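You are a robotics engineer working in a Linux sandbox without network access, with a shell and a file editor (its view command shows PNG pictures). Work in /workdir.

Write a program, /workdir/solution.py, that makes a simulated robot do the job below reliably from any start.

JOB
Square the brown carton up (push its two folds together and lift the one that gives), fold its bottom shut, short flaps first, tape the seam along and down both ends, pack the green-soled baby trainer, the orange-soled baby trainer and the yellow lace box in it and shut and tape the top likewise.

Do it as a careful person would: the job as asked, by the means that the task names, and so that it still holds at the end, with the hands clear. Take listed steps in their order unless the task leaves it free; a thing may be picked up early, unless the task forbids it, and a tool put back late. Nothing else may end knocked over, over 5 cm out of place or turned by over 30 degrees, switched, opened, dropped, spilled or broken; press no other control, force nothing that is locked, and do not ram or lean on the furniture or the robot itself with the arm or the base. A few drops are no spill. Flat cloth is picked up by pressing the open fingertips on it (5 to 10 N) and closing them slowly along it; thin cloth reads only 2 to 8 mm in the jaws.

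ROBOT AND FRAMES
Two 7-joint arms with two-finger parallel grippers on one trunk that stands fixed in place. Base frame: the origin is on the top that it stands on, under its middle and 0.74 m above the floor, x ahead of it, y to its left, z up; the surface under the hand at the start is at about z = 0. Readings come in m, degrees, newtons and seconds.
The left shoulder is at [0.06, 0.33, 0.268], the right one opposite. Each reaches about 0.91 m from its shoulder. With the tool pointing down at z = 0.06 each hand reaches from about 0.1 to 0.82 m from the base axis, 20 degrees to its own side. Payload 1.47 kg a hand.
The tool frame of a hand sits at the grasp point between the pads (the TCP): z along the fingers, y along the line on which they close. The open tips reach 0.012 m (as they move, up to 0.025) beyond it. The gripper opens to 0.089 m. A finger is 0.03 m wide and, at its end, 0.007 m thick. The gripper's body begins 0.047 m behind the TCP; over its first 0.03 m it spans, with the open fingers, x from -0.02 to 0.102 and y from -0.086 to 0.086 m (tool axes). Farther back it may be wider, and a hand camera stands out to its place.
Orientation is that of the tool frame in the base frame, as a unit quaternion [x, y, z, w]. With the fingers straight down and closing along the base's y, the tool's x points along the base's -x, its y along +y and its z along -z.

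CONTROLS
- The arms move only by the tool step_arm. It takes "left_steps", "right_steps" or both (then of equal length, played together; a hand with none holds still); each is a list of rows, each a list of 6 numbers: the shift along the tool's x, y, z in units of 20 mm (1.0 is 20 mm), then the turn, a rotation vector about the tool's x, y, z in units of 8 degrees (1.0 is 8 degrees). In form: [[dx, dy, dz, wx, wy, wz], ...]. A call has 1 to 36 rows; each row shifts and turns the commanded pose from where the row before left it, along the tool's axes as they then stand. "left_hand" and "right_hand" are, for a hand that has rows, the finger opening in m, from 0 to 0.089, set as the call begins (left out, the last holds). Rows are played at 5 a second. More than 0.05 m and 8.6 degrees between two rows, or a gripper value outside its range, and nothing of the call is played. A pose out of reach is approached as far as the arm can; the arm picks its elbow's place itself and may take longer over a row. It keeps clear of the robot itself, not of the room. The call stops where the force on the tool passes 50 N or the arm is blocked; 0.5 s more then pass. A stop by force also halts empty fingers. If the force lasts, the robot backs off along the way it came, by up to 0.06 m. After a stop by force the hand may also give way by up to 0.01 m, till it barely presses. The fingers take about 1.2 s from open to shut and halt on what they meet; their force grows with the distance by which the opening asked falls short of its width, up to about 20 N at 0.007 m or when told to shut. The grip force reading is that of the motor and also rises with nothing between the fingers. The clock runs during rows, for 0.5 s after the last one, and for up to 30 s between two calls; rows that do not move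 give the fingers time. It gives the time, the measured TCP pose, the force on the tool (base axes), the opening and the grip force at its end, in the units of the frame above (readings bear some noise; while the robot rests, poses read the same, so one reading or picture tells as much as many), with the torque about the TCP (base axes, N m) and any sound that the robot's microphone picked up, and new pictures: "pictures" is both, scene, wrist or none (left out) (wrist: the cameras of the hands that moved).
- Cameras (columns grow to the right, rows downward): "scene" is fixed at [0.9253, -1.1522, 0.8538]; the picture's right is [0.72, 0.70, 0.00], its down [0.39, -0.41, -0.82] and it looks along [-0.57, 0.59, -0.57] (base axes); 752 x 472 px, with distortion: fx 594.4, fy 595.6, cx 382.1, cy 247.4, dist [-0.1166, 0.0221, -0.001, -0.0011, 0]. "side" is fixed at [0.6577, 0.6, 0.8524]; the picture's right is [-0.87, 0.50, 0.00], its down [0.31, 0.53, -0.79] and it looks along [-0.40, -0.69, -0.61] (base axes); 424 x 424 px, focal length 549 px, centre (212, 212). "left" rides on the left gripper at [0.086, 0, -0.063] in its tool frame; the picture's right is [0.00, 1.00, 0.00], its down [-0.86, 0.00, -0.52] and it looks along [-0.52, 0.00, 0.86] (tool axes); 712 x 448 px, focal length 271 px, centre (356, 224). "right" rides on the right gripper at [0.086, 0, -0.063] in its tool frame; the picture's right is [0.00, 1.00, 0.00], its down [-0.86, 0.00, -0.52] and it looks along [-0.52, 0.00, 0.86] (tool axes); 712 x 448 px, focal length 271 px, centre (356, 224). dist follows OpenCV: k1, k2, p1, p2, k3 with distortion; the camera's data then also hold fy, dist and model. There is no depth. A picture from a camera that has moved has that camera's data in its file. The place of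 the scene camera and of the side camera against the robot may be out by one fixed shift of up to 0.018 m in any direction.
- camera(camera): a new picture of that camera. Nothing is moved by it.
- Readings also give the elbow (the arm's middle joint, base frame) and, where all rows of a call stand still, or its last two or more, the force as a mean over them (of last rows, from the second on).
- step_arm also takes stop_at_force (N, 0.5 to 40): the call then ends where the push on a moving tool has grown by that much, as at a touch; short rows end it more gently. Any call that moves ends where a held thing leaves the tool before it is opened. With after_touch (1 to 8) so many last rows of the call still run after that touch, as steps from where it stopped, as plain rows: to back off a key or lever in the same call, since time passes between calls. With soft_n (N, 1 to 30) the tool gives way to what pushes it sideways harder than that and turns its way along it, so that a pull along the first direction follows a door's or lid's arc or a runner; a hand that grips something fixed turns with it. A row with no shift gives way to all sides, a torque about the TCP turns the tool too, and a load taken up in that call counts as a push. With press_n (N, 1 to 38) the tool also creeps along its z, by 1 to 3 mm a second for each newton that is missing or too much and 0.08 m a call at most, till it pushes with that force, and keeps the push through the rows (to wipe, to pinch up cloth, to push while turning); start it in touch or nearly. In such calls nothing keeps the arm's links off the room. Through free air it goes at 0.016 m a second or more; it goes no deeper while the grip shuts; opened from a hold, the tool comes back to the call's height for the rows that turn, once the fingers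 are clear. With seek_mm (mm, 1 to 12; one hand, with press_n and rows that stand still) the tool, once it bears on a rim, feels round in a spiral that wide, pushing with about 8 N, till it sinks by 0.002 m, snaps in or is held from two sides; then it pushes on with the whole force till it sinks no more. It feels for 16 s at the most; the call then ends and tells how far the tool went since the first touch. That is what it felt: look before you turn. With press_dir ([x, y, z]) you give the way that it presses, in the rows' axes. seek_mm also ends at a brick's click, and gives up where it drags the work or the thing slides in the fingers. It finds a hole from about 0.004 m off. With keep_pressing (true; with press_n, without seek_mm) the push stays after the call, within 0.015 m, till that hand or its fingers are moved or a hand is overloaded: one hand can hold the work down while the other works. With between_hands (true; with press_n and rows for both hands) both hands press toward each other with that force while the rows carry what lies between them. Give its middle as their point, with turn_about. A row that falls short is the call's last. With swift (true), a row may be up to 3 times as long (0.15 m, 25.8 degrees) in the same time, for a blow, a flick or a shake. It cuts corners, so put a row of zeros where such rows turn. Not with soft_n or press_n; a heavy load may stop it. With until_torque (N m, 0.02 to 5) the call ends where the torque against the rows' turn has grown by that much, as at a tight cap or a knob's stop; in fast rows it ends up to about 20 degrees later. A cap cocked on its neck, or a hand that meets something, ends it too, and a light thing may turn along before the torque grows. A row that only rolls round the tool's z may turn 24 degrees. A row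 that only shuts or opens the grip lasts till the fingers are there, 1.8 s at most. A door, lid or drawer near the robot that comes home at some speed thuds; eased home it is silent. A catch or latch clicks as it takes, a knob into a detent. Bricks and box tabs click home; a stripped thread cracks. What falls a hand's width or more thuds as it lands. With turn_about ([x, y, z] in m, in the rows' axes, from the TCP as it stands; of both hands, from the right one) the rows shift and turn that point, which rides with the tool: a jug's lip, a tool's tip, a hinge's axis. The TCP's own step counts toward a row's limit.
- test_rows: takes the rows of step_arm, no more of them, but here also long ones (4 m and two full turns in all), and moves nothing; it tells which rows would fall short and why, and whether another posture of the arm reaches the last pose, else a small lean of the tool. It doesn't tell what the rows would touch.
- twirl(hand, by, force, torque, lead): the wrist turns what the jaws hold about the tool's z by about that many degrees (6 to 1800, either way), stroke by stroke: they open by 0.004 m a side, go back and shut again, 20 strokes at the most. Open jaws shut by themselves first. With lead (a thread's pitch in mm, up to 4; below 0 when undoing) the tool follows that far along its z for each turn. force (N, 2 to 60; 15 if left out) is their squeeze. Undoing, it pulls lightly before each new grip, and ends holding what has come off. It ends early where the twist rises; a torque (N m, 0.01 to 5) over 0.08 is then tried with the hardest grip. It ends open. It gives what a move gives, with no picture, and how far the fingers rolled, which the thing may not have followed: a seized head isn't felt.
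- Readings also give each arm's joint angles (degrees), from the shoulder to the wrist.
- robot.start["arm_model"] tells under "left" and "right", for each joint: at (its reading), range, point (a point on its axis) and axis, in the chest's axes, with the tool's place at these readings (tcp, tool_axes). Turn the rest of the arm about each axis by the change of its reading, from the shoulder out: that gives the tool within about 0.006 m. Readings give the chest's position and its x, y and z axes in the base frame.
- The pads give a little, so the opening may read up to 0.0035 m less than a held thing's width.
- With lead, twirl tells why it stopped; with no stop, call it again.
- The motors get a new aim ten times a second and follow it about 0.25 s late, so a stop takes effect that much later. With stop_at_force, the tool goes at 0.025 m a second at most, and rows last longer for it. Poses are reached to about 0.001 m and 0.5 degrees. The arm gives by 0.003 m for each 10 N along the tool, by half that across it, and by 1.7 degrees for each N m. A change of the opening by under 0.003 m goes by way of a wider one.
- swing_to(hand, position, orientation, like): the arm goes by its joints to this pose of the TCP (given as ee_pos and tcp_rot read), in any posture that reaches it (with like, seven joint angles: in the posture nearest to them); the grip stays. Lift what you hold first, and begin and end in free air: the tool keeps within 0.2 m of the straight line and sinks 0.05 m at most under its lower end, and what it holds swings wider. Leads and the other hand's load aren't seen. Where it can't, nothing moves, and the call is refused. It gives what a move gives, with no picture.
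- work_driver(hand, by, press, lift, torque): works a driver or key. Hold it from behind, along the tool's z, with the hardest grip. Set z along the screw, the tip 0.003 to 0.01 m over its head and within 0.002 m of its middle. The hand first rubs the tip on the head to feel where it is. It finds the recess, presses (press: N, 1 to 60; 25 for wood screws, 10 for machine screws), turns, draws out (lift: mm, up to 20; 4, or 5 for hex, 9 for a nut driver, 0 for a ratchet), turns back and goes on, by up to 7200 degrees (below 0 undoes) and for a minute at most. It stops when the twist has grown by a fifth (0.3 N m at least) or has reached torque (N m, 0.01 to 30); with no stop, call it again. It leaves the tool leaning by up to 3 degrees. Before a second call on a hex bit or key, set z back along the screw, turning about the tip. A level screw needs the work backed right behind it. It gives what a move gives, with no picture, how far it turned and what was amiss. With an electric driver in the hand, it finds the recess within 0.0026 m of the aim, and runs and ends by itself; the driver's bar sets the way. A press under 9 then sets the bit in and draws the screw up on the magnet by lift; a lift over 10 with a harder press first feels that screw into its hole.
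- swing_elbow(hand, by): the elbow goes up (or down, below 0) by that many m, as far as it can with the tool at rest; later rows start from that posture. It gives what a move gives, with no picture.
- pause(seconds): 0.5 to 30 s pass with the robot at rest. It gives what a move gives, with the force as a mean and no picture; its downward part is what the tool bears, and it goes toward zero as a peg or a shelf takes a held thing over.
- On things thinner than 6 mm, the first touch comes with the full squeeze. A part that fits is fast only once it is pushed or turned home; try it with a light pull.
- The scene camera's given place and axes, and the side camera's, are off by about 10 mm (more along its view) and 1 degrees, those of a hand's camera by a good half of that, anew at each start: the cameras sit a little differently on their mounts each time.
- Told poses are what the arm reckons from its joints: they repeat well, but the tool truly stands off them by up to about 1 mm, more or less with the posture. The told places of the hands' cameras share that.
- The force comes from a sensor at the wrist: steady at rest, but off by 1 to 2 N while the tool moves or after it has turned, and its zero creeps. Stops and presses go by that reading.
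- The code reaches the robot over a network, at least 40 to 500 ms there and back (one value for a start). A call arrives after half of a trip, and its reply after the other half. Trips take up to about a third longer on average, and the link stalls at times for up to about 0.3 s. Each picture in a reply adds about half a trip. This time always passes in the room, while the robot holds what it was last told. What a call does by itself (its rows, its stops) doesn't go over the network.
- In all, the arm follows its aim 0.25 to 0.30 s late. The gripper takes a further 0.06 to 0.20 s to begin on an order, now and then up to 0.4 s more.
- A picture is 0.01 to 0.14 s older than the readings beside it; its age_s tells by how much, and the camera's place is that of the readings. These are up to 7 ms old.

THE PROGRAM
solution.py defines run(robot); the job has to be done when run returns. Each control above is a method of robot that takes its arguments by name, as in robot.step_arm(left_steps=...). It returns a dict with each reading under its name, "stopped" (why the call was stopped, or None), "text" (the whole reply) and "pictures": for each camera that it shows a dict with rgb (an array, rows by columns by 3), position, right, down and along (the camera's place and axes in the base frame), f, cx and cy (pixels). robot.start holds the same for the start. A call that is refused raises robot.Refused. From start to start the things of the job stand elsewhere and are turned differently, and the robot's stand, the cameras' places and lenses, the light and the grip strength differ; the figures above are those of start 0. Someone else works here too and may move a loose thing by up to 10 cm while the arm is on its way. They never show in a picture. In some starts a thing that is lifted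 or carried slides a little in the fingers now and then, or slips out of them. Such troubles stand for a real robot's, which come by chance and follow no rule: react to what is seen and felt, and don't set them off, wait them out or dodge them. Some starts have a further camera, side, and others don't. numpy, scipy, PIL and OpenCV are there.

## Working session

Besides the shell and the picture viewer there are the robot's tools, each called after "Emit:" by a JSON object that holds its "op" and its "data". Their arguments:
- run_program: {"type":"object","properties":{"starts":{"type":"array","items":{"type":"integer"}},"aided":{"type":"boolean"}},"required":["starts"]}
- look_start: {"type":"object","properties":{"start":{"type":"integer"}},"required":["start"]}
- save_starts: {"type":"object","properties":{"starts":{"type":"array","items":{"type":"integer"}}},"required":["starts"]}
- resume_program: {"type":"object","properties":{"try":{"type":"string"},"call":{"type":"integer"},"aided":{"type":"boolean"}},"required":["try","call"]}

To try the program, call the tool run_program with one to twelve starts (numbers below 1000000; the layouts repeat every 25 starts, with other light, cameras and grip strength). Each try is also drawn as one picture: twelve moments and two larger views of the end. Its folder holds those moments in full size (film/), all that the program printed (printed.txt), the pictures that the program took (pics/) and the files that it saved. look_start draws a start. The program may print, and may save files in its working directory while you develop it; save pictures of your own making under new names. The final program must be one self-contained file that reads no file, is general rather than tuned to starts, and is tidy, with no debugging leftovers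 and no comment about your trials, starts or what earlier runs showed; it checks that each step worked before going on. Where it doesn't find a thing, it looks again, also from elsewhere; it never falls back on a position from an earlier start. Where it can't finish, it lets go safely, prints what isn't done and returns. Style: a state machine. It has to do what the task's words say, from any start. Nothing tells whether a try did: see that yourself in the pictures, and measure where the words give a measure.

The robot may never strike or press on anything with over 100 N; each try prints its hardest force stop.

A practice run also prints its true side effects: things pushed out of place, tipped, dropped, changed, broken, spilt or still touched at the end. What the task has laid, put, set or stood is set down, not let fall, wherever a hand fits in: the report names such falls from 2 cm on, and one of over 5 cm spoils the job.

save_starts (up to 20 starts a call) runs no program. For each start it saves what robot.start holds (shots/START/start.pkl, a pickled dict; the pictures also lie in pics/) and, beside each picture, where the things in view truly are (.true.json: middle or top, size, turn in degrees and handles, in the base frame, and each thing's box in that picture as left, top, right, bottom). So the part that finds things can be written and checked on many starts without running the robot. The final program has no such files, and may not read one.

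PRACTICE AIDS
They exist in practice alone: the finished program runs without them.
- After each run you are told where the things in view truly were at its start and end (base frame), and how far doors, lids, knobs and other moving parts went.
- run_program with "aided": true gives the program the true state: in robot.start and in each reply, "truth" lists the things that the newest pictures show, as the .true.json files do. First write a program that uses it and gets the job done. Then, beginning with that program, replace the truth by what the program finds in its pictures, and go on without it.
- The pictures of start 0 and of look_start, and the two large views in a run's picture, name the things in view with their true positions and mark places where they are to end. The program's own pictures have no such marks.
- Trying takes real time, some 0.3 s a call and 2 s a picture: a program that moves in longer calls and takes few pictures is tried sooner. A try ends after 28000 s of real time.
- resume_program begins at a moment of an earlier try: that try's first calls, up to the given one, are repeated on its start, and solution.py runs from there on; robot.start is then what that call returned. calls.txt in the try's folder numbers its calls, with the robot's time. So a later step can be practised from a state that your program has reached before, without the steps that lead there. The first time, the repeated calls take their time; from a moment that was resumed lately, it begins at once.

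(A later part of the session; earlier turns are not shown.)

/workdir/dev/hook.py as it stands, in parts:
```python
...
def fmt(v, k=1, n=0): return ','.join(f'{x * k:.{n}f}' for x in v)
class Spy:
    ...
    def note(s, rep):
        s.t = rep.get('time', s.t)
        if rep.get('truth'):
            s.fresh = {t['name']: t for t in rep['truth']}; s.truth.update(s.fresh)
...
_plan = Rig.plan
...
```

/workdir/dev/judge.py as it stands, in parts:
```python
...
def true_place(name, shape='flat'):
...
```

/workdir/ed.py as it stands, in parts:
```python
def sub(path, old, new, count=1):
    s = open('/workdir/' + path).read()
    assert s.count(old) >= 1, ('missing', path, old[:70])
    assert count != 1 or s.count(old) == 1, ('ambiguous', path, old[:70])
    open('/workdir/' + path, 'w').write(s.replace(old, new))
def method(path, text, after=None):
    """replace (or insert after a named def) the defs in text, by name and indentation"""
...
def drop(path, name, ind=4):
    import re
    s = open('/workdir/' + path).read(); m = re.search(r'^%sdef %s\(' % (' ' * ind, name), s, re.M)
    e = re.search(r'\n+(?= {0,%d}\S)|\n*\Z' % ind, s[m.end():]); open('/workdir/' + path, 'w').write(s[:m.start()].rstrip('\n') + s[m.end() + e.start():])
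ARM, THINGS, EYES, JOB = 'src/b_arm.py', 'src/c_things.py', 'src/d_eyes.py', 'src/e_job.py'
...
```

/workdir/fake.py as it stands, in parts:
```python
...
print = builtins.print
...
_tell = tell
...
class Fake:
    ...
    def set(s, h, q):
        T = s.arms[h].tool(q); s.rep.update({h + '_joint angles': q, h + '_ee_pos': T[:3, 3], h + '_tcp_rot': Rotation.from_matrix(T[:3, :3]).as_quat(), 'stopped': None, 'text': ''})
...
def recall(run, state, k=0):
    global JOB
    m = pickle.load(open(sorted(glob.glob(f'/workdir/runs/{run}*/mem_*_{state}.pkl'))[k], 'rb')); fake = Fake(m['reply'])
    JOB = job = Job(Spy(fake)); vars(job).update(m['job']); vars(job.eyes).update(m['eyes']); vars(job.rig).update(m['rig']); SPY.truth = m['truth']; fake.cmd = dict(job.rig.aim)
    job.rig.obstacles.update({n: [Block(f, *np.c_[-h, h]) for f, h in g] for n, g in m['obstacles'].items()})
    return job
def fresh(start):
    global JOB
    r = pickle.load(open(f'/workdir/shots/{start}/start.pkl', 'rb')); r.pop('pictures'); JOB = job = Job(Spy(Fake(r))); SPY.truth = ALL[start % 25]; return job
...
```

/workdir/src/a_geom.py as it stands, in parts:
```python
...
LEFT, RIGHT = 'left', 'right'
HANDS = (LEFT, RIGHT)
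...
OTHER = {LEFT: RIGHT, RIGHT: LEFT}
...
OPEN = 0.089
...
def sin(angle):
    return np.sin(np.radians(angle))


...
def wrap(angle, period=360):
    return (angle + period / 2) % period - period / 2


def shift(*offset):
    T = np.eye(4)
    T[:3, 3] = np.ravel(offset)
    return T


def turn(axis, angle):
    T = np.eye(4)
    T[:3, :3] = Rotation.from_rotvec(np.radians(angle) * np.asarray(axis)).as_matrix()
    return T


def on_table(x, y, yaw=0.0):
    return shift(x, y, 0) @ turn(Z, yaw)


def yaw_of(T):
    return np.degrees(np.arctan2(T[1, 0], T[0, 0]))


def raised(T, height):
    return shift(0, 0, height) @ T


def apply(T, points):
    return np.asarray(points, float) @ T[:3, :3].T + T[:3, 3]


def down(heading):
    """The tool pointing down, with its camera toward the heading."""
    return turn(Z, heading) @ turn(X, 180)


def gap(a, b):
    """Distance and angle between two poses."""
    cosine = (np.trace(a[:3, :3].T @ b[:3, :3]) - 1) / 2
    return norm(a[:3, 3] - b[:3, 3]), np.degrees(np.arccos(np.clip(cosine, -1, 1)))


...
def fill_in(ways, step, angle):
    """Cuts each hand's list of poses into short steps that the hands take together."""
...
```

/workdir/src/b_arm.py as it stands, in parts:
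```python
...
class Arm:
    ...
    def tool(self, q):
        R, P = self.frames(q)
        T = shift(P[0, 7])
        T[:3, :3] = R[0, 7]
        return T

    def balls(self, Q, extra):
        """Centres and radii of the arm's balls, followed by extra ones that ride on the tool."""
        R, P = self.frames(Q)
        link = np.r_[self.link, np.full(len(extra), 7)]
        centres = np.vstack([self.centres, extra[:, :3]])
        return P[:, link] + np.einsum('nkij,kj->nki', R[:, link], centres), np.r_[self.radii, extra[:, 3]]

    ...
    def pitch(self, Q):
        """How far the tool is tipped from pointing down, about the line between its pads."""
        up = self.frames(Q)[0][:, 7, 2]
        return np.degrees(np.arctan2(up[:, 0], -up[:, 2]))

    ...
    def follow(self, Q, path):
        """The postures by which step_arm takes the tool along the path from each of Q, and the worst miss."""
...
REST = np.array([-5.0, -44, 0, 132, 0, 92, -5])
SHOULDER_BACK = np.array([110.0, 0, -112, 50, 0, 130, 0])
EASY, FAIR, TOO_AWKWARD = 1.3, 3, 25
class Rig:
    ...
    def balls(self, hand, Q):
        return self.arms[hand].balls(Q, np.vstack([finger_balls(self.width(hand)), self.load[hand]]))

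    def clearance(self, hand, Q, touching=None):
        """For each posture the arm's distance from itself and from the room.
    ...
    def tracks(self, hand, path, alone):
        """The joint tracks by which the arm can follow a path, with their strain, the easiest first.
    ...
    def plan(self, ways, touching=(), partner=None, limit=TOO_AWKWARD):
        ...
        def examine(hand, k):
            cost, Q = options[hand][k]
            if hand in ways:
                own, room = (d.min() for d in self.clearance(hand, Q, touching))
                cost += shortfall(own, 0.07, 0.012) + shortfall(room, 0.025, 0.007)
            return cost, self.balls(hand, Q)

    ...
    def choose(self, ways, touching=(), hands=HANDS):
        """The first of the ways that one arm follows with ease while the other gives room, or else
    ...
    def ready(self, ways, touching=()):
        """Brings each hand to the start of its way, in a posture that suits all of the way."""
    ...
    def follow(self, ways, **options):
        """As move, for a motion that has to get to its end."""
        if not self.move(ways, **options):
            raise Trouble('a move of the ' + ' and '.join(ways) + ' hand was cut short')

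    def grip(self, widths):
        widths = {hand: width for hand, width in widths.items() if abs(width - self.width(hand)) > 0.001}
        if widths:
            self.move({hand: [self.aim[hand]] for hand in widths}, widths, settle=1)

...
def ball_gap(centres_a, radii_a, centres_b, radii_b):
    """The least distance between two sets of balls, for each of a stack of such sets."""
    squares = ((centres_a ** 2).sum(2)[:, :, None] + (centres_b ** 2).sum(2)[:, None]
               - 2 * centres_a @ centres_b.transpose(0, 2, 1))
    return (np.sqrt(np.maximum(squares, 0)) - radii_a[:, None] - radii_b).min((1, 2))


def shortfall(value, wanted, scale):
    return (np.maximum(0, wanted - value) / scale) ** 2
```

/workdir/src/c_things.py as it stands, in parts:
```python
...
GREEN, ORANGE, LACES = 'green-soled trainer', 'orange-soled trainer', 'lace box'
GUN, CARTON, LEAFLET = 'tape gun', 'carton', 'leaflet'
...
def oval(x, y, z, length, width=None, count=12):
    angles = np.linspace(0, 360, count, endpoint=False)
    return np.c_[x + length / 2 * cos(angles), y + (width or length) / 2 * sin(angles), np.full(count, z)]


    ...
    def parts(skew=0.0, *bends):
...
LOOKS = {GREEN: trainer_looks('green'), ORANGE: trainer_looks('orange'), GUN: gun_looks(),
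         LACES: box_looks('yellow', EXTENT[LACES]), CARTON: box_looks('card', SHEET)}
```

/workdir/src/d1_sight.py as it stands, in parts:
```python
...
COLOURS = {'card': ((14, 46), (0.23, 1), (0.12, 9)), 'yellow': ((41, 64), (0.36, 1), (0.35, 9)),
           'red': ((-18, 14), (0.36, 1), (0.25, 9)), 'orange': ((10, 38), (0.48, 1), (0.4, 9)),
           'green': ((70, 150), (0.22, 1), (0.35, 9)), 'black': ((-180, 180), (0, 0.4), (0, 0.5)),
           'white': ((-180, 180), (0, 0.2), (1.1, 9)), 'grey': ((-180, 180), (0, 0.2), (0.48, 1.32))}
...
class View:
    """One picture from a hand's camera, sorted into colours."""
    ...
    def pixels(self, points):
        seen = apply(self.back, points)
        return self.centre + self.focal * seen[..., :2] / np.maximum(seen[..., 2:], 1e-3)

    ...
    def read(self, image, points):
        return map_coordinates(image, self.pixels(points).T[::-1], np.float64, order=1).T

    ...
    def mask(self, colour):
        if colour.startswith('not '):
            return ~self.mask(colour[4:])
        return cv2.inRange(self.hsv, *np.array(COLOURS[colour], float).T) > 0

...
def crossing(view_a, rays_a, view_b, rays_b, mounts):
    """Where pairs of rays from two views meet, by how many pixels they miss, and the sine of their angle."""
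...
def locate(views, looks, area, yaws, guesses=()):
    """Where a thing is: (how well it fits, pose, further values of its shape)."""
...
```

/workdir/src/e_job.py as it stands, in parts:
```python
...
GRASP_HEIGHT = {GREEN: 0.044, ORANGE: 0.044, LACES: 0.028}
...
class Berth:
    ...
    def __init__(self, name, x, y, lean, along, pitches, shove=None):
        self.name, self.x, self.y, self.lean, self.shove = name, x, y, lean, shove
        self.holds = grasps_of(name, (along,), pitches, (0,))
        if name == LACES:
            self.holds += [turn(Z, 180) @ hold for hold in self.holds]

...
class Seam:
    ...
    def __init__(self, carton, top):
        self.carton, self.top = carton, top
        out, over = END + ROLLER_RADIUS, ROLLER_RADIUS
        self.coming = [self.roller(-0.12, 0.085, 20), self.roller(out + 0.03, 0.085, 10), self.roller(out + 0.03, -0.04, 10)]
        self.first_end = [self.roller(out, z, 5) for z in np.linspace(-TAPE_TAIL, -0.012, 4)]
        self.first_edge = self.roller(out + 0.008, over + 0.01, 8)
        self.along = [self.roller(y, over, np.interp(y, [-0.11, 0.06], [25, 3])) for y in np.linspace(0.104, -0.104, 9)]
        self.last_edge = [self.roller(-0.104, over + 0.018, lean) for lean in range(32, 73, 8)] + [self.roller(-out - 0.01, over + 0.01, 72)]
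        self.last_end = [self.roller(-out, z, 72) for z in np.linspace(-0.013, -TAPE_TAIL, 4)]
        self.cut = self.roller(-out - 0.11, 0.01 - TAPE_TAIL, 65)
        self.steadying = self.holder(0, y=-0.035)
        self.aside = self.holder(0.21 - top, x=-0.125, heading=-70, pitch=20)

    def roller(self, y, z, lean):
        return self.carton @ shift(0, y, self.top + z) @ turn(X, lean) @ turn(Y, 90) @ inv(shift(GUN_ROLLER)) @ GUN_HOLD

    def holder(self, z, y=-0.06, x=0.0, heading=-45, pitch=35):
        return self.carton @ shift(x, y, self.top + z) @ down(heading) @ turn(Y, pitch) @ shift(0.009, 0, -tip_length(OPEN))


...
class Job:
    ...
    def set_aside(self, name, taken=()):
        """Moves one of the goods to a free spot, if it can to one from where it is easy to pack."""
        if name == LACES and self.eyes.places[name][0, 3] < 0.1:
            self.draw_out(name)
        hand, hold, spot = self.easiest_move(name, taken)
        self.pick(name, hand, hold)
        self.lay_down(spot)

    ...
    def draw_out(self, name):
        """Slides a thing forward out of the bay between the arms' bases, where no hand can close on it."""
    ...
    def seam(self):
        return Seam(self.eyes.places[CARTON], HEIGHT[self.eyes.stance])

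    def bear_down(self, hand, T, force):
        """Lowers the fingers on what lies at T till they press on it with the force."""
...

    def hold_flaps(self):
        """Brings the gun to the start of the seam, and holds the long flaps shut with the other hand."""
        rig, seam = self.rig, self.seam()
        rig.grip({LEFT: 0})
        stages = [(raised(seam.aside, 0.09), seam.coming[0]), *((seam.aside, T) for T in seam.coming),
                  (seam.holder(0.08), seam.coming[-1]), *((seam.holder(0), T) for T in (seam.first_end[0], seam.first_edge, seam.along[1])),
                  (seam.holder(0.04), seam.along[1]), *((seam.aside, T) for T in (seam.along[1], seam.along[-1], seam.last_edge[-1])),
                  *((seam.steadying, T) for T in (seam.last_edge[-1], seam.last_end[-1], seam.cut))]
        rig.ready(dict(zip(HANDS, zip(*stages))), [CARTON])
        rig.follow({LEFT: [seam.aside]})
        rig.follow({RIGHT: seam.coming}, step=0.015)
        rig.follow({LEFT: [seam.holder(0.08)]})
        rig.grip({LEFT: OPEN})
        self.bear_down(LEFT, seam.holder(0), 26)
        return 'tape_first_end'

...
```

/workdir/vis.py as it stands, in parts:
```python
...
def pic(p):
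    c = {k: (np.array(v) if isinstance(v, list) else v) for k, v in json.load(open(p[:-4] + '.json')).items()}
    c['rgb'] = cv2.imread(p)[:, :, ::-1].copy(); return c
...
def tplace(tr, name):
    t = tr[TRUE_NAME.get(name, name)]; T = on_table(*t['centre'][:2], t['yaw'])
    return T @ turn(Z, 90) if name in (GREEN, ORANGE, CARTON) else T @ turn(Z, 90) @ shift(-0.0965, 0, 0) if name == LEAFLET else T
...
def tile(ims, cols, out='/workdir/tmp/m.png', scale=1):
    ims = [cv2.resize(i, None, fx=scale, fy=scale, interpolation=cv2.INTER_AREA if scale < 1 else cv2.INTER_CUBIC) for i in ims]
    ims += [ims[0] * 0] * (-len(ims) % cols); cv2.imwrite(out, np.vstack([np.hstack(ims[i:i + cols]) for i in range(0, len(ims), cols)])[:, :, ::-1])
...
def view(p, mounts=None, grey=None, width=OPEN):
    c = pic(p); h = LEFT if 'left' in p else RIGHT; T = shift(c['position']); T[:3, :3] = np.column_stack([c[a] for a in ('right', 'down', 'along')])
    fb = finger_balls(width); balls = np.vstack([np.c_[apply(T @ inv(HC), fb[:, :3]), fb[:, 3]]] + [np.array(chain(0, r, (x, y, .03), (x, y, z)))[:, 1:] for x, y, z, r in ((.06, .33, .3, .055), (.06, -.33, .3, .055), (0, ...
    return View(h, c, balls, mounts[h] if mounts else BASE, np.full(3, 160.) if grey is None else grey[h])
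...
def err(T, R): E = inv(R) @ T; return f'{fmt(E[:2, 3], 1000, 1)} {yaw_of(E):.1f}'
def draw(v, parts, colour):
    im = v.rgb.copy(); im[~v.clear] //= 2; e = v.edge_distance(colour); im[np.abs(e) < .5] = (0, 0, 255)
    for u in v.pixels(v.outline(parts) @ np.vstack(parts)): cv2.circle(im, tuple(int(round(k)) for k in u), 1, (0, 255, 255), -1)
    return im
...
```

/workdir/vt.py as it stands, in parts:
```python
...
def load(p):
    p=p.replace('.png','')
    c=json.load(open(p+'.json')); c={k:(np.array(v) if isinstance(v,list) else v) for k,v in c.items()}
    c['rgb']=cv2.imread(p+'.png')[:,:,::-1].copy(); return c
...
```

```bash
cd /workdir && cat > tmp/w.py <<'EOF'
exec(open('fake.py').read())
P=int(os.environ['P'])
SHOULDER_BACK[:]=(110,-14,-100,55,0,125,0)
if P==0:
    job=fresh(3); rig=job.rig
    for q in [(110,0,-112,50,0,130,0),(110,-14,-100,55,0,125,0),(125,-14,-110,45,0,125,0),(120,-14,-110,45,14,125,0),(140,15,-142,50,-15,133,0),(110,-16,-90,55,16,125,0)]:
        q=np.array(q,float); print(q, fmt(rig.arms[LEFT].tool(q)[:3,3],1000), fmt(np.ravel(rig.clearance(LEFT,q)),1000), rig.arms[LEFT].pitch(q))
for s in [s for s in range(25) if s not in (0,17)][P::2]:
    job=fresh(s); rig=job.rig; T=true_place(LACES); job.eyes.note(LACES,T); job.eyes.note(LEAFLET,true_place(LEAFLET))
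    for h in HANDS: SPY.r.set(h,REST)
    rig.reply=SPY.r.rep
    out=[]
    for hand in HANDS:
      for leans in ((0,),(-15,15)):
        holds=[(x,hd,p,l) for l in leans for p in (0,15,-15,30,-30,45,-45) for x in (0,.024,-.024) for hd in (0,180)]
        H=[shift(x,0,.028+abs(l)*.0004)@turn(X,l)@down(hd)@turn(Y,p) for x,hd,p,l in holds]
        c,_,i=rig.choose([[raised(T@h,.1),T@h] for h in H],[LACES],[hand]); out.append(f'{hand[0]} {c:4.1f} {str(holds[i][1:]) if i is not None else "":16}')
    print(f'{s:2}',f'{fmt(T[:2,3],1000):8}',f'{wrap(yaw_of(T),180):3.0f}',*out)
EOF
./par tmp/w.py | cut -c1-190
```

```text
[ 110.    0. -112.   50.    0.  130.    0.] 401,342,594 80,60 [-0.]
[ 110.  -14. -100.   55.    0.  125.    0.] 444,334,550 90,-9 [-2.479]
[ 125.  -14. -110.   45.    0.  125.    0.] 453,306,588 90,4 [5.126]
[ 120.  -14. -110.   45.   14.  125.    0.] 440,285,607 90,-5 [8.235]
[ 140.   15. -142.   50.  -15.  133.    0.] 308,340,660 75,67 [11.866]
[110. -16. -90.  55.  16. 125.   0.] 405,227,588 90,-8 [3.997]
 1 100,83   -81 l  3.3 (0, -15, 0)      l  0.7 (180, 15, -15)   r  1.2 (180, 0, 0)      r  0.4 (180, 0, -15)   
 3 22,170     8 l  3.4 (0, 45, 0)       l  1.0 (0, 30, 15)      r  1.2 (0, 15, 0)       r  1.2 (0, 30, 15)     
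 5 50,116   -27 l  2.7 (180, -30, 0)    l  1.2 (180, -30, 15)   r  1.2 (180, 15, 0)     r  1.2 (180, 30, -15)  
 7 65,165     0 l  4.8 (0, 45, 0)       l  0.8 (180, 45, 15)    r  0.7 (180, 45, 0)     r  0.8 (180, 15, 15)   
 9 60,138    56 l 10.1 (180, 15, 0)     l  6.2 (0, -30, 15)     r  1.3 (0, 0, 0)        r  0.9 (180, 0, -15)   
11 109,213  -54 l  2.1 (0, -30, 0)      l  1.0 (0, -30, 15)     r  0.3 (0, -15, 0)      r  0.4 (0, -15, -15)   
13 117,47     1 l  0.2 (180, -15, 0)    l  1.3 (180, -15, -15)  r  0.2 (180, -15, 0)    r  0.3 (180, -15, -15) 
15 77,146    18 l  3.7 (0, -30, 0)      l  0.8 (0, 45, -15)     r  1.2 (0, 15, 0)       r  1.0 (0, 0, -15)     
18 61,132   -11 l  1.9 (180, -30, 0)    l  1.3 (180, -15, -15)  r  0.8 (0, 15, 0)       r  1.0 (0, 15, -15)    
20 0,184     30 l  1.5 (0, -30, 0)      l  1.1 (180, 30, -15)   r  1.3 (0, 0, 0)        r  1.0 (0, 30, -15)    
22 -3,214    81 l  6.0 (0, -30, 0)      l  1.0 (0, -30, 15)     r  3.5 (0, -15, 0)      r  1.5 (180, 30, 15)   
24 29,116    -2 l  2.5 (180, -30, 0)    l  0.3 (180, 45, 15)    r  1.2 (180, 15, 0)     r  1.3 (180, 0, -15)   
 2 21,210     4 l  6.5 (0, 45, 0)       l  1.1 (0, 45, 15)      r  7.1 (0, 30, 0)       r  6.5 (0, 15, 15)     
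 4 24,221    48 l  4.6 (180, -30, 0)    l  3.7 (180, -30, -15)  r  2.6 (180, -30, 0)    r  1.3 (180, -30, -15) 
 6 37,223    46 l  6.0 (0, -30, 0)      l  5.1 (0, -30, 15)     r  4.4 (0, -30, 0)      r  1.9 (0, -30, 15)    
 8 48,157   -70 l  3.2 (180, 30, 0)     l  4.8 (180, 30, -15)   r  1.8 (0, -30, 0)      r  1.2 (180, 15, -15)  
10 59,221    67 l  7.9 (0, -30, 0)      l  5.4 (0, -30, 15)     r  7.2 (0, -15, 0)      r  1.5 (0, -15, -15)   
12 22,162    56 l  8.4 (180, 15, 0)     l  2.9 (0, -30, 15)     r  3.9 (0, 15, 0)       r  0.9 (0, 15, -15)    
14 71,173   -46 l  0.9 (0, -30, 0)      l  0.9 (180, 30, 15)    r  0.8 (180, 15, 0)     r  0.5 (0, 0, -15)     
16 -1,170    -5 l  3.3 (0, -30, 0)      l  1.3 (180, 30, -15)   r  1.3 (180, 15, 0)     r  1.2 (180, 15, -15)  
19 97,188     2 l  6.4 (0, -30, 0)      l  0.6 (180, 45, 15)    r  2.2 (0, -30, 0)      r  1.9 (0, -15, 15)    
21 63,218   -71 l  6.9 (180, -30, 0)    l  5.9 (180, -30, 15)   r  1.3 (180, -30, 0)    r  0.7 (180, -30, 15)  
23 1,141     -5 l  3.0 (0, -30, 0)      l  0.9 (180, 30, -15)   r  1.1 (180, 15, 0)     r  1.1 (180, 15, -15)  
```

```bash
cd /workdir && cat > tmp/w.py <<'EOF'
exec(open('fake.py').read())
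P=int(os.environ['P'])
for q in [(110,0,-112,50,0,130,0),(155,-14,-150,45,0,125,0),(145,-14,-135,45,0,122,0),(140,-12,-120,45,12,122,0),(130,-12,-100,45,12,122,0),(120,-10,-90,50,12,122,0)][P::2]:
  SHOULDER_BACK[:]=q; out=[]
  for s in (2,6,10,22,4):
    job=fresh(s); rig=job.rig; T=true_place(LACES); job.eyes.note(LACES,T); job.eyes.note(LEAFLET,true_place(LEAFLET))
    for h in HANDS: SPY.r.set(h,REST)
    rig.reply=SPY.r.rep
    holds=[(x,hd,p,l) for l in (0,-15,15) for p in (0,15,-15,30,-30) for x in (0,) for hd in (0,180)]
    H=[shift(x,0,.028+abs(l)*.0004)@turn(X,l)@down(hd)@turn(Y,p) for x,hd,p,l in holds]
    c,_,i=rig.choose([[raised(T@h,.1),T@h] for h in H],[LACES],[RIGHT]); out.append(f'{c:4.1f}')
  q=SHOULDER_BACK;print(q, fmt(rig.arms[LEFT].tool(q)[:3,3],1000), fmt(np.ravel(rig.clearance(LEFT,q)),1000), rig.arms[LEFT].pitch(q),*out)
EOF
./par tmp/w.py | cut -c1-190
```

```text
[ 110.    0. -112.   50.    0.  130.    0.] 401,342,594 80,60 [-0.] 14.9 10.0  6.2  1.8  5.0
[ 145.  -14. -135.   45.    0.  122.    0.] 490,312,560 95,15 [3.001] 14.9 10.0  6.2  1.8  5.0
[ 130.  -12. -100.   45.   12.  122.    0.] 400,161,628 95,36 [13.311] 14.9 10.0  6.2  1.8  5.0
[ 155.  -14. -150.   45.    0.  125.    0.] 487,332,542 90,12 [-2.184] 14.9 10.0  6.2  1.8  5.0
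[ 140.  -12. -120.   45.   12.  122.    0.] 442,204,602 95,35 [9.004] 14.9 10.0  6.2  1.8  5.0
[120. -10. -90.  50.  12. 122.   0.] 386,152,615 95,44 [10.05] 14.9 10.0  6.2  1.8  5.0
```

```bash
cd /workdir && python3 - <<'EOF'
exec(open('ed.py').read())
sub(ARM, "SHOULDER_BACK = np.array([110.0, 0, -112, 50, 0, 130, 0])", "SHOULDER_BACK = np.array([135.0, -14, -120, 42, 10, 126, 0])")
sub(ARM, "shortfall(own, 0.07, 0.012)", "shortfall(own, 0.072, 0.006)")
drop(JOB,'draw_out')
sub(JOB, """        if name == LACES and self.eyes.places[name][0, 3] < 0.1:
            self.draw_out(name)
""", "")
method(JOB, '''
def grasps_of(name, along=None, pitches=(0, 15, -15, 30, -30, 45), headings=(0, 180), leans=(0, 15, -15)):
    """Poses of the tool in a thing's frame that hold it across its width, the plainest first."""
    along = along or ((0, 0.024, -0.024) if name == LACES else (-0.015, 0.005, -0.035))
    return [shift(x, 0, GRASP_HEIGHT[name] + 0.02 * abs(sin(lean))) @ turn(X, lean) @ down(heading) @ turn(Y, pitch)
            for lean in leans for pitch in pitches for x in along for heading in headings]
''')
sub(JOB, "grasps_of(name, (along,), pitches, (0,))", "grasps_of(name, [along], pitches, [0], [0])")
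EOF
cat > tmp/w.py <<'EOF'
exec(open('fake.py').read())
job=recall('057_start1','hold_flaps',1); rig=job.rig
q=SHOULDER_BACK;print(q, fmt(rig.arms[LEFT].tool(q)[:3,3],1000), fmt(np.ravel(rig.clearance(LEFT,q)),1000), rig.arms[LEFT].pitch(q))
rig.grip({LEFT:0}); seam=job.seam()
stages = [(raised(seam.aside, 0.09), seam.coming[0]), *((seam.aside, T) for T in seam.coming),
                  (seam.holder(0.08), seam.coming[-1]), *((seam.holder(0), T) for T in (seam.first_end[0], seam.first_edge, seam.along[1])),
                  (seam.holder(0.04), seam.along[1]), *((seam.aside, T) for T in (seam.along[1], seam.along[-1], seam.last_edge[-1])),
                  *((seam.steadying, T) for T in (seam.last_edge[-1], seam.last_end[-1], seam.cut))]
ways=dict(zip(HANDS,zip(*stages))); c,tr=_plan(rig,ways,[CARTON],None,200); _tell(rig,ways,[CARTON],c,tr)
print(fmt(ball_gap(*rig.balls(LEFT,tr[LEFT]),*rig.balls(RIGHT,tr[RIGHT])),1000))
for h in HANDS:
  for c,Q in rig.tracks(h,fill_in(ways,.03,8)[h],False)[:9]: print(h[0],f'{c:.1f}',fmt(Q[0]),fmt([d.min() for d in rig.clearance(h,Q,[CARTON])],1000), fmt([ball_gap(*rig.balls(h,Q),*rig.balls(OTHER[h],tr[OTHER[h]])).min()],1000))
EOF
python3 - < tmp/w.py
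```

```text
[ 135.  -14. -120.   42.   10.  126.    0.] 446,261,600 88,13 [6.789]
    plan  32.3 mut 3 | l 8,36,104,103,131,-73,-135 o/r 86,24 lim 22 | r -13,-26,12,110,28,124,5 o/r 92,82 lim 46
68,54,47,44,44,49,78,37,3,6,25,62,81,85,77,75,55,36,44,46,55,80,56,78,65,54,52,53,66,72,81,79,76,78,62,68,67,76,122,162
l 0.9 4,-52,53,130,50,72,-35 69,-50 44
l 1.0 -4,-60,54,129,57,79,-40 70,-54 44
l 1.3 -13,-70,53,127,65,90,-45 67,-60 44
l 1.3 149,-48,-52,130,-49,71,40 116,20 -16
l 1.4 -31,48,128,130,-49,71,40 72,35 -16
l 1.4 -23,56,127,129,-56,78,45 69,27 -12
l 1.7 -14,67,127,128,-64,88,50 65,19 -10
l 1.8 157,-56,-53,129,-56,78,45 116,14 -12
l 2.0 27,-35,41,132,30,58,-20 45,-25 44
r 0.4 -13,-26,12,110,28,124,5 92,82 3
r 0.5 1,-25,2,111,25,121,10 97,82 3
r 0.5 -27,-27,21,109,29,127,0 87,77 3
r 0.6 -49,-32,34,108,33,133,-10 76,59 -31
r 0.6 -57,-36,38,107,34,136,-15 70,27 -57
r 0.7 16,-25,-9,111,23,119,15 95,82 3
r 0.7 52,-33,-32,112,15,113,30 114,82 3
r 0.7 42,-29,-26,112,18,115,25 112,82 3
r 0.7 -65,-39,41,106,35,139,-20 60,7 -75
```

```bash
cd /workdir && python3 - <<'EOF'
exec(open('ed.py').read())
sub(ARM, "np.array([135.0, -14, -120, 42, 10, 126, 0])", "np.array([135.0, -12, -115, 43, 12, 124, 0])")
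sub(JOB, "self.coming = [self.roller(-0.12, 0.085, 20), self.roller(out + 0.03, 0.085, 10), self.roller(out + 0.03, -0.04, 10)]",
 "self.crossing = [self.roller(-0.12, 0.085, 20), self.roller(0.078, 0.085, 10)]\n        self.coming = [self.roller(out + 0.03, 0.085, 10), self.roller(out + 0.03, -0.04, 10)]")
method(JOB, '''
    def rehearsal(self):
        """The ways of both hands through all of the taping."""
        above, holding = self.holder(0.08), self.holder(0)
        stages = [(raised(self.aside, 0.09), self.crossing[:1]), (self.aside, self.crossing), (above, self.crossing[1:] + self.coming),
                  (holding, [self.first_end[0], self.first_edge, self.along[1]]), (self.holder(0.04), self.along[1:2]),
                  (self.aside, [self.along[1], self.along[-1], self.last_edge[-1]]),
                  (self.steadying, [self.last_edge[-1], self.last_end[-1], self.cut])]
        return {LEFT: [left for left, rights in stages for _ in rights], RIGHT: [T for _, rights in stages for T in rights]}
''', after='holder')
method(JOB, '''
    def hold_flaps(self):
        """Brings the gun to the start of the seam, and holds the long flaps shut with the other hand."""
        rig, seam = self.rig, self.seam()
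        rig.grip({LEFT: 0})
        rig.ready(seam.rehearsal(), [CARTON])
        rig.follow({LEFT: [seam.aside]})
        rig.follow({RIGHT: seam.crossing}, step=0.015)
        rig.follow({LEFT: [seam.holder(0.08)]})
        rig.follow({RIGHT: seam.coming}, step=0.015)
        rig.grip({LEFT: OPEN})
        self.bear_down(LEFT, seam.holder(0), 26)
        return 'tape_first_end'
''')
EOF
cat > tmp/w.py <<'EOF'
exec(open('fake.py').read())
P=int(os.environ['P'])
job=recall('057_start1','hold_flaps',P); rig=job.rig
q=SHOULDER_BACK;print(fmt(np.ravel(rig.clearance(LEFT,q)),1000))
rig.grip({LEFT:0})
for x,y,a in [(.272,-.035,0),(.262,-.035,0),(.285,-.035,0),(.3,-.035,0),(.272,-.05,0),(.272,-.02,0),(.272,-.035,8),(.272,-.035,-8),(.285,-.035,-6),(.285,-.035,8)]:
    job.eyes.note(CARTON,on_table(x,y,a)); ways=job.seam().rehearsal()
    c,tr=_plan(rig,ways,[CARTON],None,100); print(x,y,a,end='');_tell(rig,ways,[CARTON],c,tr,str(ball_gap(*rig.balls(LEFT,tr[LEFT]),*rig.balls(RIGHT,tr[RIGHT])).argmin()))
EOF
./par tmp/w.py | cut -c1-150
```

```text
92,28
0.272 -0.035 0    plan 9 7.9 mut 39 | l 12,29,96,99,137,-70,-135 o/r 91,28 lim 25 | r -5,-17,6,90,28,134,10 o/r 73,95 lim 44
0.262 -0.035 0    plan 9 8.1 mut 39 | l 14,17,85,98,151,-64,-145 o/r 102,26 lim 24 | r -5,-19,6,92,28,135,10 o/r 72,101 lim 43
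0.285 -0.035 0    plan 9 8.2 mut 39 | l 11,31,97,99,135,-72,-135 o/r 89,39 lim 23 | r -5,-15,7,88,28,134,10 o/r 73,83 lim 34
0.3 -0.035 0Traceback (most recent call last):
  File "<stdin>", line 8, in <module>
TypeError: 'NoneType' object is not subscriptable
92,28
0.272 -0.035 0    plan 9 8.6 mut 39 | l 12,19,87,98,149,-65,-145 o/r 101,31 lim 26 | r -17,-24,16,108,27,126,0 o/r 89,62 lim 50
0.262 -0.035 0    plan 9 9.4 mut 39 | l 16,13,79,97,157,-63,-150 o/r 104,21 lim 18 | r -17,-25,15,109,27,126,0 o/r 88,71 lim 48
0.285 -0.035 0    plan 17 8.6 mut 39 | l 11,26,93,98,141,-68,-140 o/r 95,44 lim 27 | r -19,-21,18,106,26,125,-0 o/r 90,51 lim 52
0.3 -0.035 0    plan 9 8.6 mut 39 | l 10,29,94,98,138,-70,-140 o/r 93,57 lim 25 | r -21,-19,20,103,26,125,0 o/r 90,39 lim 53
0.272 -0.05 0    plan 9 8.4 mut 39 | l 21,20,79,94,149,-66,-145 o/r 99,32 lim 26 | r -12,-23,10,108,24,125,-0 o/r 89,68 lim 51
0.272 -0.02 0    plan 9 8.9 mut 39 | l 3,18,95,101,150,-64,-145 o/r 90,31 lim 25 | r -8,-23,11,108,27,123,5 o/r 93,59 lim 48
0.272 -0.035 8    plan 18 14.4 mut 31 | l 28,18,69,92,151,-66,-140 o/r 99,27 lim 24 | r 2,-15,5,102,21,124,0 o/r 90,13 lim 54
0.272 -0.035 -8    plan 17 36.7 mut 11 | l 11,44,111,106,124,-79,-130 o/r 75,2 lim 16 | r -19,-31,14,113,30,126,5 o/r 89,65 lim 40
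0.285 -0.035 -6    plan 10 12.1 mut 31 | l 8,38,106,104,130,-75,-135 o/r 83,24 lim 20 | r -16,-26,13,110,28,124,5 o/r 91,87 lim 44
0.285 -0.035 8    plan 10 22.0 mut 32 | l 25,20,72,92,148,-67,-140 o/r 98,41 lim 27 | r 2,-13,4,99,21,124,0 o/r 89,2 lim 54
```

```bash
cd /workdir && cat > cp <<'EOF'
#!/bin/bash
cd /workdir; n=${R:-$(ls runs | tail -1 | cut -c1-3)}; for d in runs/${n}*; do echo -n "${d#*start}: "; awk '/^==/{s=substr($2,1,6)} /(see|SEE) carton [liou]/{sub("on its side","side"); printf "%s %s,%s | ", s,$4,$5}' $d/log.txt; echo; done
EOF
chmod +x cp; ./cp; grep -h -E "^== tape|^== put|heard" runs/057_start[37]/log.txt | awk '/^==/{printf "\n%s: ",$2; next} {sub(/.*heard:/,""); gsub(/ /,""); gsub(/rip/,"r"); gsub(/,/,""); printf "%s ",$0}'
```

```text
1: stand_ 233,-37,-2 | fold_s 272,-35,6 | fold_l 272,-38,5 | take_g 273,-37,8 | check_ 272,-36,7 | lay_on 272,-36,7 | set_up 272,-40,1 | pack 272,-36,-3 | pack 275,-36,-3 | pack 279,-36,-4 | fold_s 279,-32,-6 | pin_sh 279,-33,-6 | take_g 282,-35,-5 | look_a 282,-35,-5 | take_g 281,-35,-4 | look_a 282,-34,-5 | take_g 281,-35,-4 | look_a 282,-35,-5 | take_g 281,-35,-4 | 
3: stand_ 232,-35,-2 | fold_s 272,-35,6 | fold_l 271,-36,6 | take_g 273,-34,8 | check_ 273,-33,8 | lay_on 273,-33,8 | set_up 272,-39,2 | pack 272,-35,-3 | pack 276,-35,-4 | pack 280,-34,-5 | fold_s 279,-31,-7 | pin_sh 279,-31,-7 | take_g 289,-32,-3 | check_ 289,-32,-3 | 
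6: 
7: stand_ 232,-37,-2 | fold_s 274,-35,6 | fold_l 272,-37,6 | take_g 276,-35,8 | check_ 276,-33,8 | lay_on 276,-33,8 | set_up 273,-40,2 | pack 272,-35,-2 | pack 276,-35,-3 | pack 281,-35,-3 | fold_s 280,-29,-6 | pin_sh 280,-30,-5 | take_g 294,-30,1 | check_ 293,-28,1 | 

tape_first_end: r r r r r 
tape_seam: r r r rr r r rr r 
tape_last_end: r r r snap 
put_gun_back: 
tape_first_end: r snapr r 
tape_seam: rr r r rr r r rr 
tape_last_end: r r rsnapr r snap 
put_gun_back: 
tape_first_end: r r r r 
tape_seam: r r r rr r rr r r 
tape_last_end: r r r snap 
put_gun_back: 
tape_first_end: r snapr r r r 
tape_seam: rr r rr r rr r r 
tape_last_end: r r rsnapr r snap 
put_gun_back: 
```

```bash
cd /workdir && cat vis.py; ls runs/057_start7/pics | head -5; ls runs/057_start7/see_* | head -20 | xargs -n1 basename | tr '\n' ' '
```

```text
# offline vision helpers: from vis import *
import glob, json, pickle, sys, time, os, builtins
for f in sorted(glob.glob('/workdir/src/*.py')): exec(compile(open(f).read(), f, 'exec'))
np.set_printoptions(precision=3, suppress=True, linewidth=200)
TRUE_NAME = {GREEN: 'green-soled baby trainer', ORANGE: 'orange-soled baby trainer', LACES: 'yellow lace box', GUN: 'red tape gun', CARTON: 'brown carton', LEAFLET: 'leaflet'}
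def pic(p):
    c = {k: (np.array(v) if isinstance(v, list) else v) for k, v in json.load(open(p[:-4] + '.json')).items()}
    c['rgb'] = cv2.imread(p)[:, :, ::-1].copy(); return c
def truths(s):
    o = {}
    for f in glob.glob(f'/workdir/shots/{s % 25}/pics/*.true.json'):
        for t in json.load(open(f))['things']: o[t['name']] = t
    return o
def tplace(tr, name):
    t = tr[TRUE_NAME.get(name, name)]; T = on_table(*t['centre'][:2], t['yaw'])
    return T @ turn(Z, 90) if name in (GREEN, ORANGE, CARTON) else T @ turn(Z, 90) @ shift(-0.0965, 0, 0) if name == LEAFLET else T
def pproj(c, P):
    d = np.asarray(P) - c['position']; z = np.maximum(d @ c['along'], 1e-3); return np.stack([c['cx'] + c['f'] * (d @ c['right']) / z, c['cy'] + c['f'] * (d @ c['down']) / z], -1) - .5
def fmt(v, k=1, n=0): return ','.join(f'{x * k:.{n}f}' for x in v)
def tile(ims, cols, out='/workdir/tmp/m.png', scale=1):
    ims = [cv2.resize(i, None, fx=scale, fy=scale, interpolation=cv2.INTER_AREA if scale < 1 else cv2.INTER_CUBIC) for i in ims]
    ims += [ims[0] * 0] * (-len(ims) % cols); cv2.imwrite(out, np.vstack([np.hstack(ims[i:i + cols]) for i in range(0, len(ims), cols)])[:, :, ::-1])
def ortho(c, T, xr, yr, res):
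    x, y = np.meshgrid(np.arange(*xr, res), np.arange(yr[1], yr[0], -res)); uv = pproj(c, apply(T, np.stack([x, y, 0 * x], -1))).astype(np.float32)
    return cv2.remap(c['rgb'], uv[..., 0], uv[..., 1], cv2.INTER_CUBIC)
HC = shift(0.086, 0, -0.063) @ turn(Y, -31.16) @ turn(Z, 90)
def view(p, mounts=None, grey=None, width=OPEN):
    c = pic(p); h = LEFT if 'left' in p else RIGHT; T = shift(c['position']); T[:3, :3] = np.column_stack([c[a] for a in ('right', 'down', 'along')])
    fb = finger_balls(width); balls = np.vstack([np.c_[apply(T @ inv(HC), fb[:, :3]), fb[:, 3]]] + [np.array(chain(0, r, (x, y, .03), (x, y, z)))[:, 1:] for x, y, z, r in ((.06, .33, .3, .055), (.06, -.33, .3, .055), (0, 0, .7, .018))])
    return View(h, c, balls, mounts[h] if mounts else BASE, np.full(3, 160.) if grey is None else grey[h])
def grey_of(views):
    px = np.vstack([cv2.blur(v.rgb, (5, 5))[v.clear][::7] for v in views]).astype(float) + 1; g = np.full(3, 160.)
    for lim in (1.4, 1.12, 1.08): r = px / g; g = np.median(px[(r.max(1) < lim * r.min(1)) & (r.min(1) > 0.55)], 0)
    return g
def err(T, R): E = inv(R) @ T; return f'{fmt(E[:2, 3], 1000, 1)} {yaw_of(E):.1f}'
def draw(v, parts, colour):
    im = v.rgb.copy(); im[~v.clear] //= 2; e = v.edge_distance(colour); im[np.abs(e) < .5] = (0, 0, 255)
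    for u in v.pixels(v.outline(parts) @ np.vstack(parts)): cv2.circle(im, tuple(int(round(k)) for k in u), 1, (0, 255, 255), -1)
    return im
def survey_of(s):
    vs=[view(f) for f in sorted(glob.glob(f'/workdir/runs/034_start{s}/pics/*t.png'))]; pairs=match_features(vs); M=calibrate(pairs); G={h:grey_of([v for v in vs if v.hand==h]) for h in HANDS}
    for v in vs: v.adjust(M[v.hand],G[v.hand])
    return vs, json.load(open(f'/workdir/runs/034_start{s}/truth.json')), pairs, M, G
def calib(run):
    fs=[f for f in sorted(glob.glob(f'/workdir/runs/{run}/pics/*t.png'))][:10]; vs=[view(f) for f in fs]; pairs=match_features(vs); M=calibrate(pairs); G={h:table_grey([v for v in vs if v.hand==h]) for h in HANDS}
    for v in vs: v.adjust(M[v.hand],G[v.hand])
    return vs,pairs,M,G
000_left.json
000_left.png
000_right.json
000_right.png
000_scene.json
see_0023_carto.pkl see_0023_green.pkl see_0023_lace.pkl see_0023_orang.pkl see_0023_tape.pkl see_0027_orang.pkl see_0036_orang.pkl see_0038_green.pkl see_0047_green.pkl see_0068_lace.pkl see_0071_lace.pkl see_0080_lace.pkl see_0085_carto.pkl see_0111_carto.pkl see_0124_carto.pkl see_0152_carto.pkl see_0171_carto.pkl see_0183_carto.pkl see_0194_carto.pkl see_0199_tape.pkl 
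```

```bash
cd /workdir && cat >> vis.py <<'EOF'
def seen(f):
    """views and record of one see_*.pkl"""
    m = pickle.load(open(f, 'rb')); fs = [p for p in sorted(glob.glob(os.path.dirname(f) + '/pics/*t.png')) if '/000_' not in p]; vs = []
    for r in m['views']:
        v = View(r['hand'], pic(fs[r['n'] - 1]), np.zeros((0, 4)), m['mounts'][r['hand']], m['greys'][r['hand']]); v.clear = np.unpackbits(r['clear']).reshape(v.clear.shape) > 0; vs.append(v)
    return vs, m
def crop(im, v, T, w=300, h=220):
    u = v.pixels(T[:3, 3] + .03 * Z); return cv2.getRectSubPix(im, (w, h), (float(u[0]), float(u[1])))
EOF
python3 - <<'EOF'
exec(open('vis.py').read())
ims=[]
for f in sorted(glob.glob('runs/057*/see_*_[go]r*.pkl')):
    vs,m=seen(f)
    if len(vs)>1: continue
    n=m['name']; fit,T,_=locate(vs,LOOKS[n],m['area'],m['yaws']); R=tplace(m['truth'],n)
    bad=T is None or gap(T,R)[0]>.0045
    print(f[14:-4],f'{fit:.2f}',T is not None and err(T,R),'*'*bad, end=' | ')
    if bad: ims.append(crop(draw(vs[0],[apply(R if T is None else T,p) for p in LOOKS[n].parts()],'not grey'),vs[0],R))
tile(ims,3,scale=1.3)
EOF
```

```text
Traceback (most recent call last):
  File "<stdin>", line 8, in <module>
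TypeError: can't multiply sequence by non-int of type 'numpy.bool'
```

View /workdir/tmp/m.png

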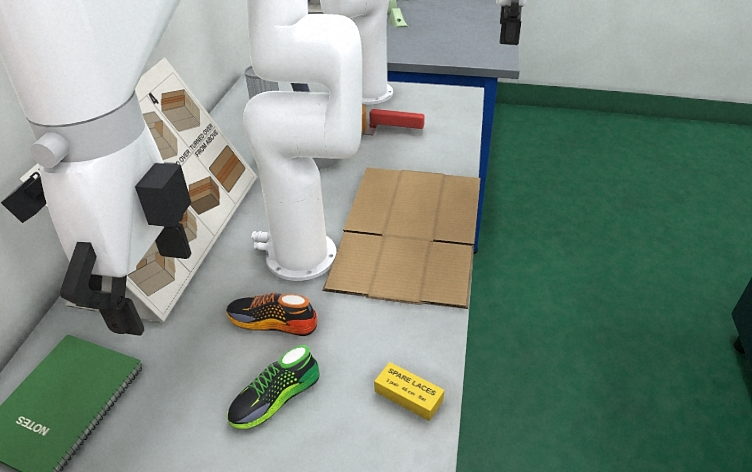

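```bash
cd /workdir && cat > tmp/shoe.py <<'EOF'
exec(open('vis.py').read())
ims=[]
for f in sorted(glob.glob(f'runs/{os.environ.get("R","057")}*/see_*_[go]r*.pkl')):
    vs,m=seen(f)
    if len(vs)>1: continue
    n=m['name']; fit,T,_=locate(vs,LOOKS[n],m['area'],m['yaws']); R=tplace(m['truth'],n)
    bad=bool(T is None or gap(T,R)[0]>.0045)
    if bad: print(f[14:-4],f'{fit:.2f}',T is not None and err(T,R), end=' | ')
    else: print(f'{fit:.2f}',end=' ')
    if bad: ims.append(crop(draw(vs[0],[apply(R if T is None else T,p) for p in LOOKS[n].parts()],LOOKS[n].colour),vs[0],R))
if ims: tile(ims[:9],3,scale=1.3)
EOF
python3 - < tmp/shoe.py
```

```text
0.79 0.63 0.56 0.82 3/see_0025_orang 0.78 5.4,1.5 1.5 | 3/see_0034_orang 0.68 3.9,3.3 3.0 | 0.86 0.78 0.63 0.83 6/see_0025_orang 0.69 15.3,0.6 0.9 | 0.69 0.86 0.83 0.86 6/see_0109_green 0.00 False | 0.78 0.68 0.76 0.70 7/see_0038_green 0.89 9.1,0.4 1.1 | 7/see_0047_green 0.91 9.9,0.9 0.9 | 0.64 0.83 
```

View /workdir/tmp/m.png

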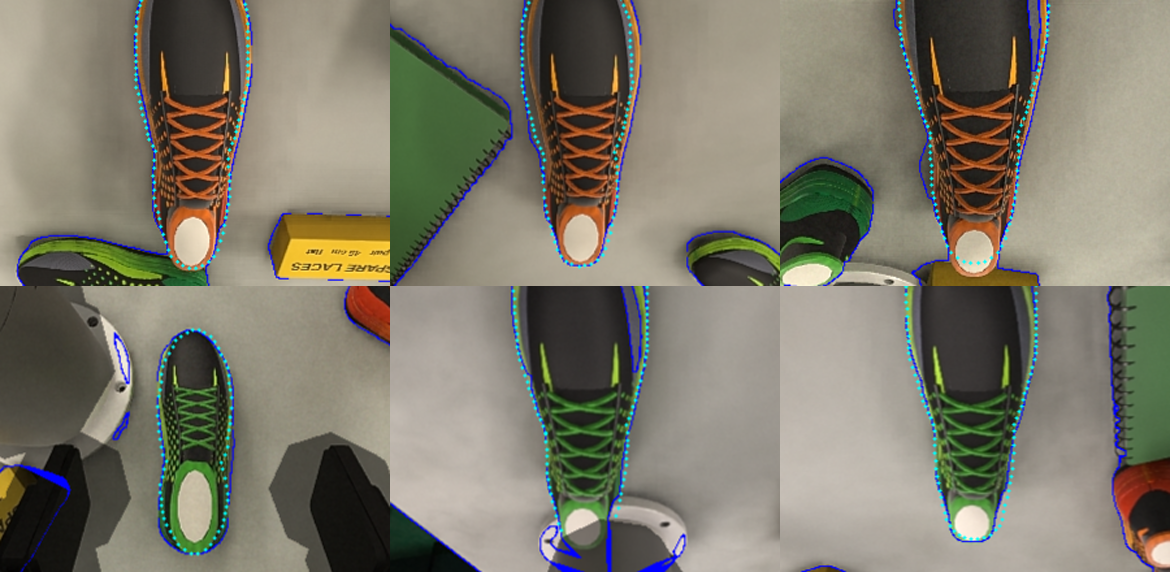

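```bash
cd /workdir && python3 - <<'EOF'
exec(open('vis.py').read())
D=[]
for f in sorted(glob.glob('runs/057*/see_*_[go]r*.pkl')):
    vs,m=seen(f); n=m['name']; R=tplace(m['truth'],n)
    if len(vs)==1: D.append((vs[0],R,n))
print('white',[fmt(np.median([v.read(v.hsv[...,k],apply(R,oval(-.044,0,.057,.016,.006))) for k in (1,2)],1),100) for v,R,n in D])
# inside views
for d in sorted(glob.glob('runs/057*')):
    fs=sorted(glob.glob(d+'/see_*.pkl')); ps=[p for p in sorted(glob.glob(d+'/pics/*t.png')) if '/000_' not in p]
    for f,g in zip(fs,fs[1:]):
        m=pickle.load(open(f,'rb'))
        if m['state']=='pack' and m['name'] in (GREEN,ORANGE):
            t=pickle.load(open(g,'rb'))['truth']; v=view(ps[m['views'][0]['n']],m['mounts'],m['greys'],0); R=raised(tplace(t,m['name']),.007)
            print(d[-1],m['name'][:3],[(c[0],fmt(np.median([v.read(v.hsv[...,k],apply(R,P))*(1 if k==0 else 100) for k in (0,1,2)],1))) for c,P in LOOKS[m['name']].marks])
COLOURS['white']=((-180,180),(0,.25),(.6,9))
def ed(v):
    m=(v.mask('white')).astype(np.uint8); o,i=(cv2.distanceTransform(k,cv2.DIST_L2,0) for k in (1-m,m)); return cv2.GaussianBlur(o-i+m-.5,(0,0),1)
E=[ed(v) for v,_,_ in D]
r=least_squares(lambda p:np.concatenate([v.read(e,apply(R,oval(p[0],0,p[1],p[2],p[3],24))) for (v,R,_),e in zip(D,E)]),[-.044,.057,.038,.017],loss='cauchy',f_scale=2,x_scale=.01); print(r.x*1000,np.median(np.abs(r.fun)))
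EOF
```

```text
white ['3,126', '3,150', '4,130', '3,140', '3,124', '4,116', '4,134', '5,112', '4,126', '4,128', '3,114', '1,140', '3,122', '3,127', '3,127', '3,109', '3,123', '3,126', '4,120', '4,128', '2,146', '2,151', '4,130', '4,129']
1 ora [('w', '17,6,101'), ('o', '20,75,47'), ('o', '18,66,34'), ('b', '-75,4,32')]
1 gre [('w', '7,4,121'), ('g', '105,56,53'), ('g', '109,48,31'), ('b', '-63,3,24')]
3 ora [('w', '22,7,84'), ('o', '21,75,51'), ('o', '17,53,27'), ('b', '-29,4,27')]
3 gre [('w', '19,5,105'), ('g', '97,56,44'), ('g', '104,44,30'), ('b', '7,6,18')]
7 ora [('w', '25,6,97'), ('o', '20,77,56'), ('o', '17,62,38'), ('b', '-52,3,30')]
7 gre [('w', '19,5,117'), ('g', '102,52,49'), ('g', '109,48,36'), ('b', '-31,4,23')]
[-41.987  57.786  36.178  18.887] 0.6330554609882524
```

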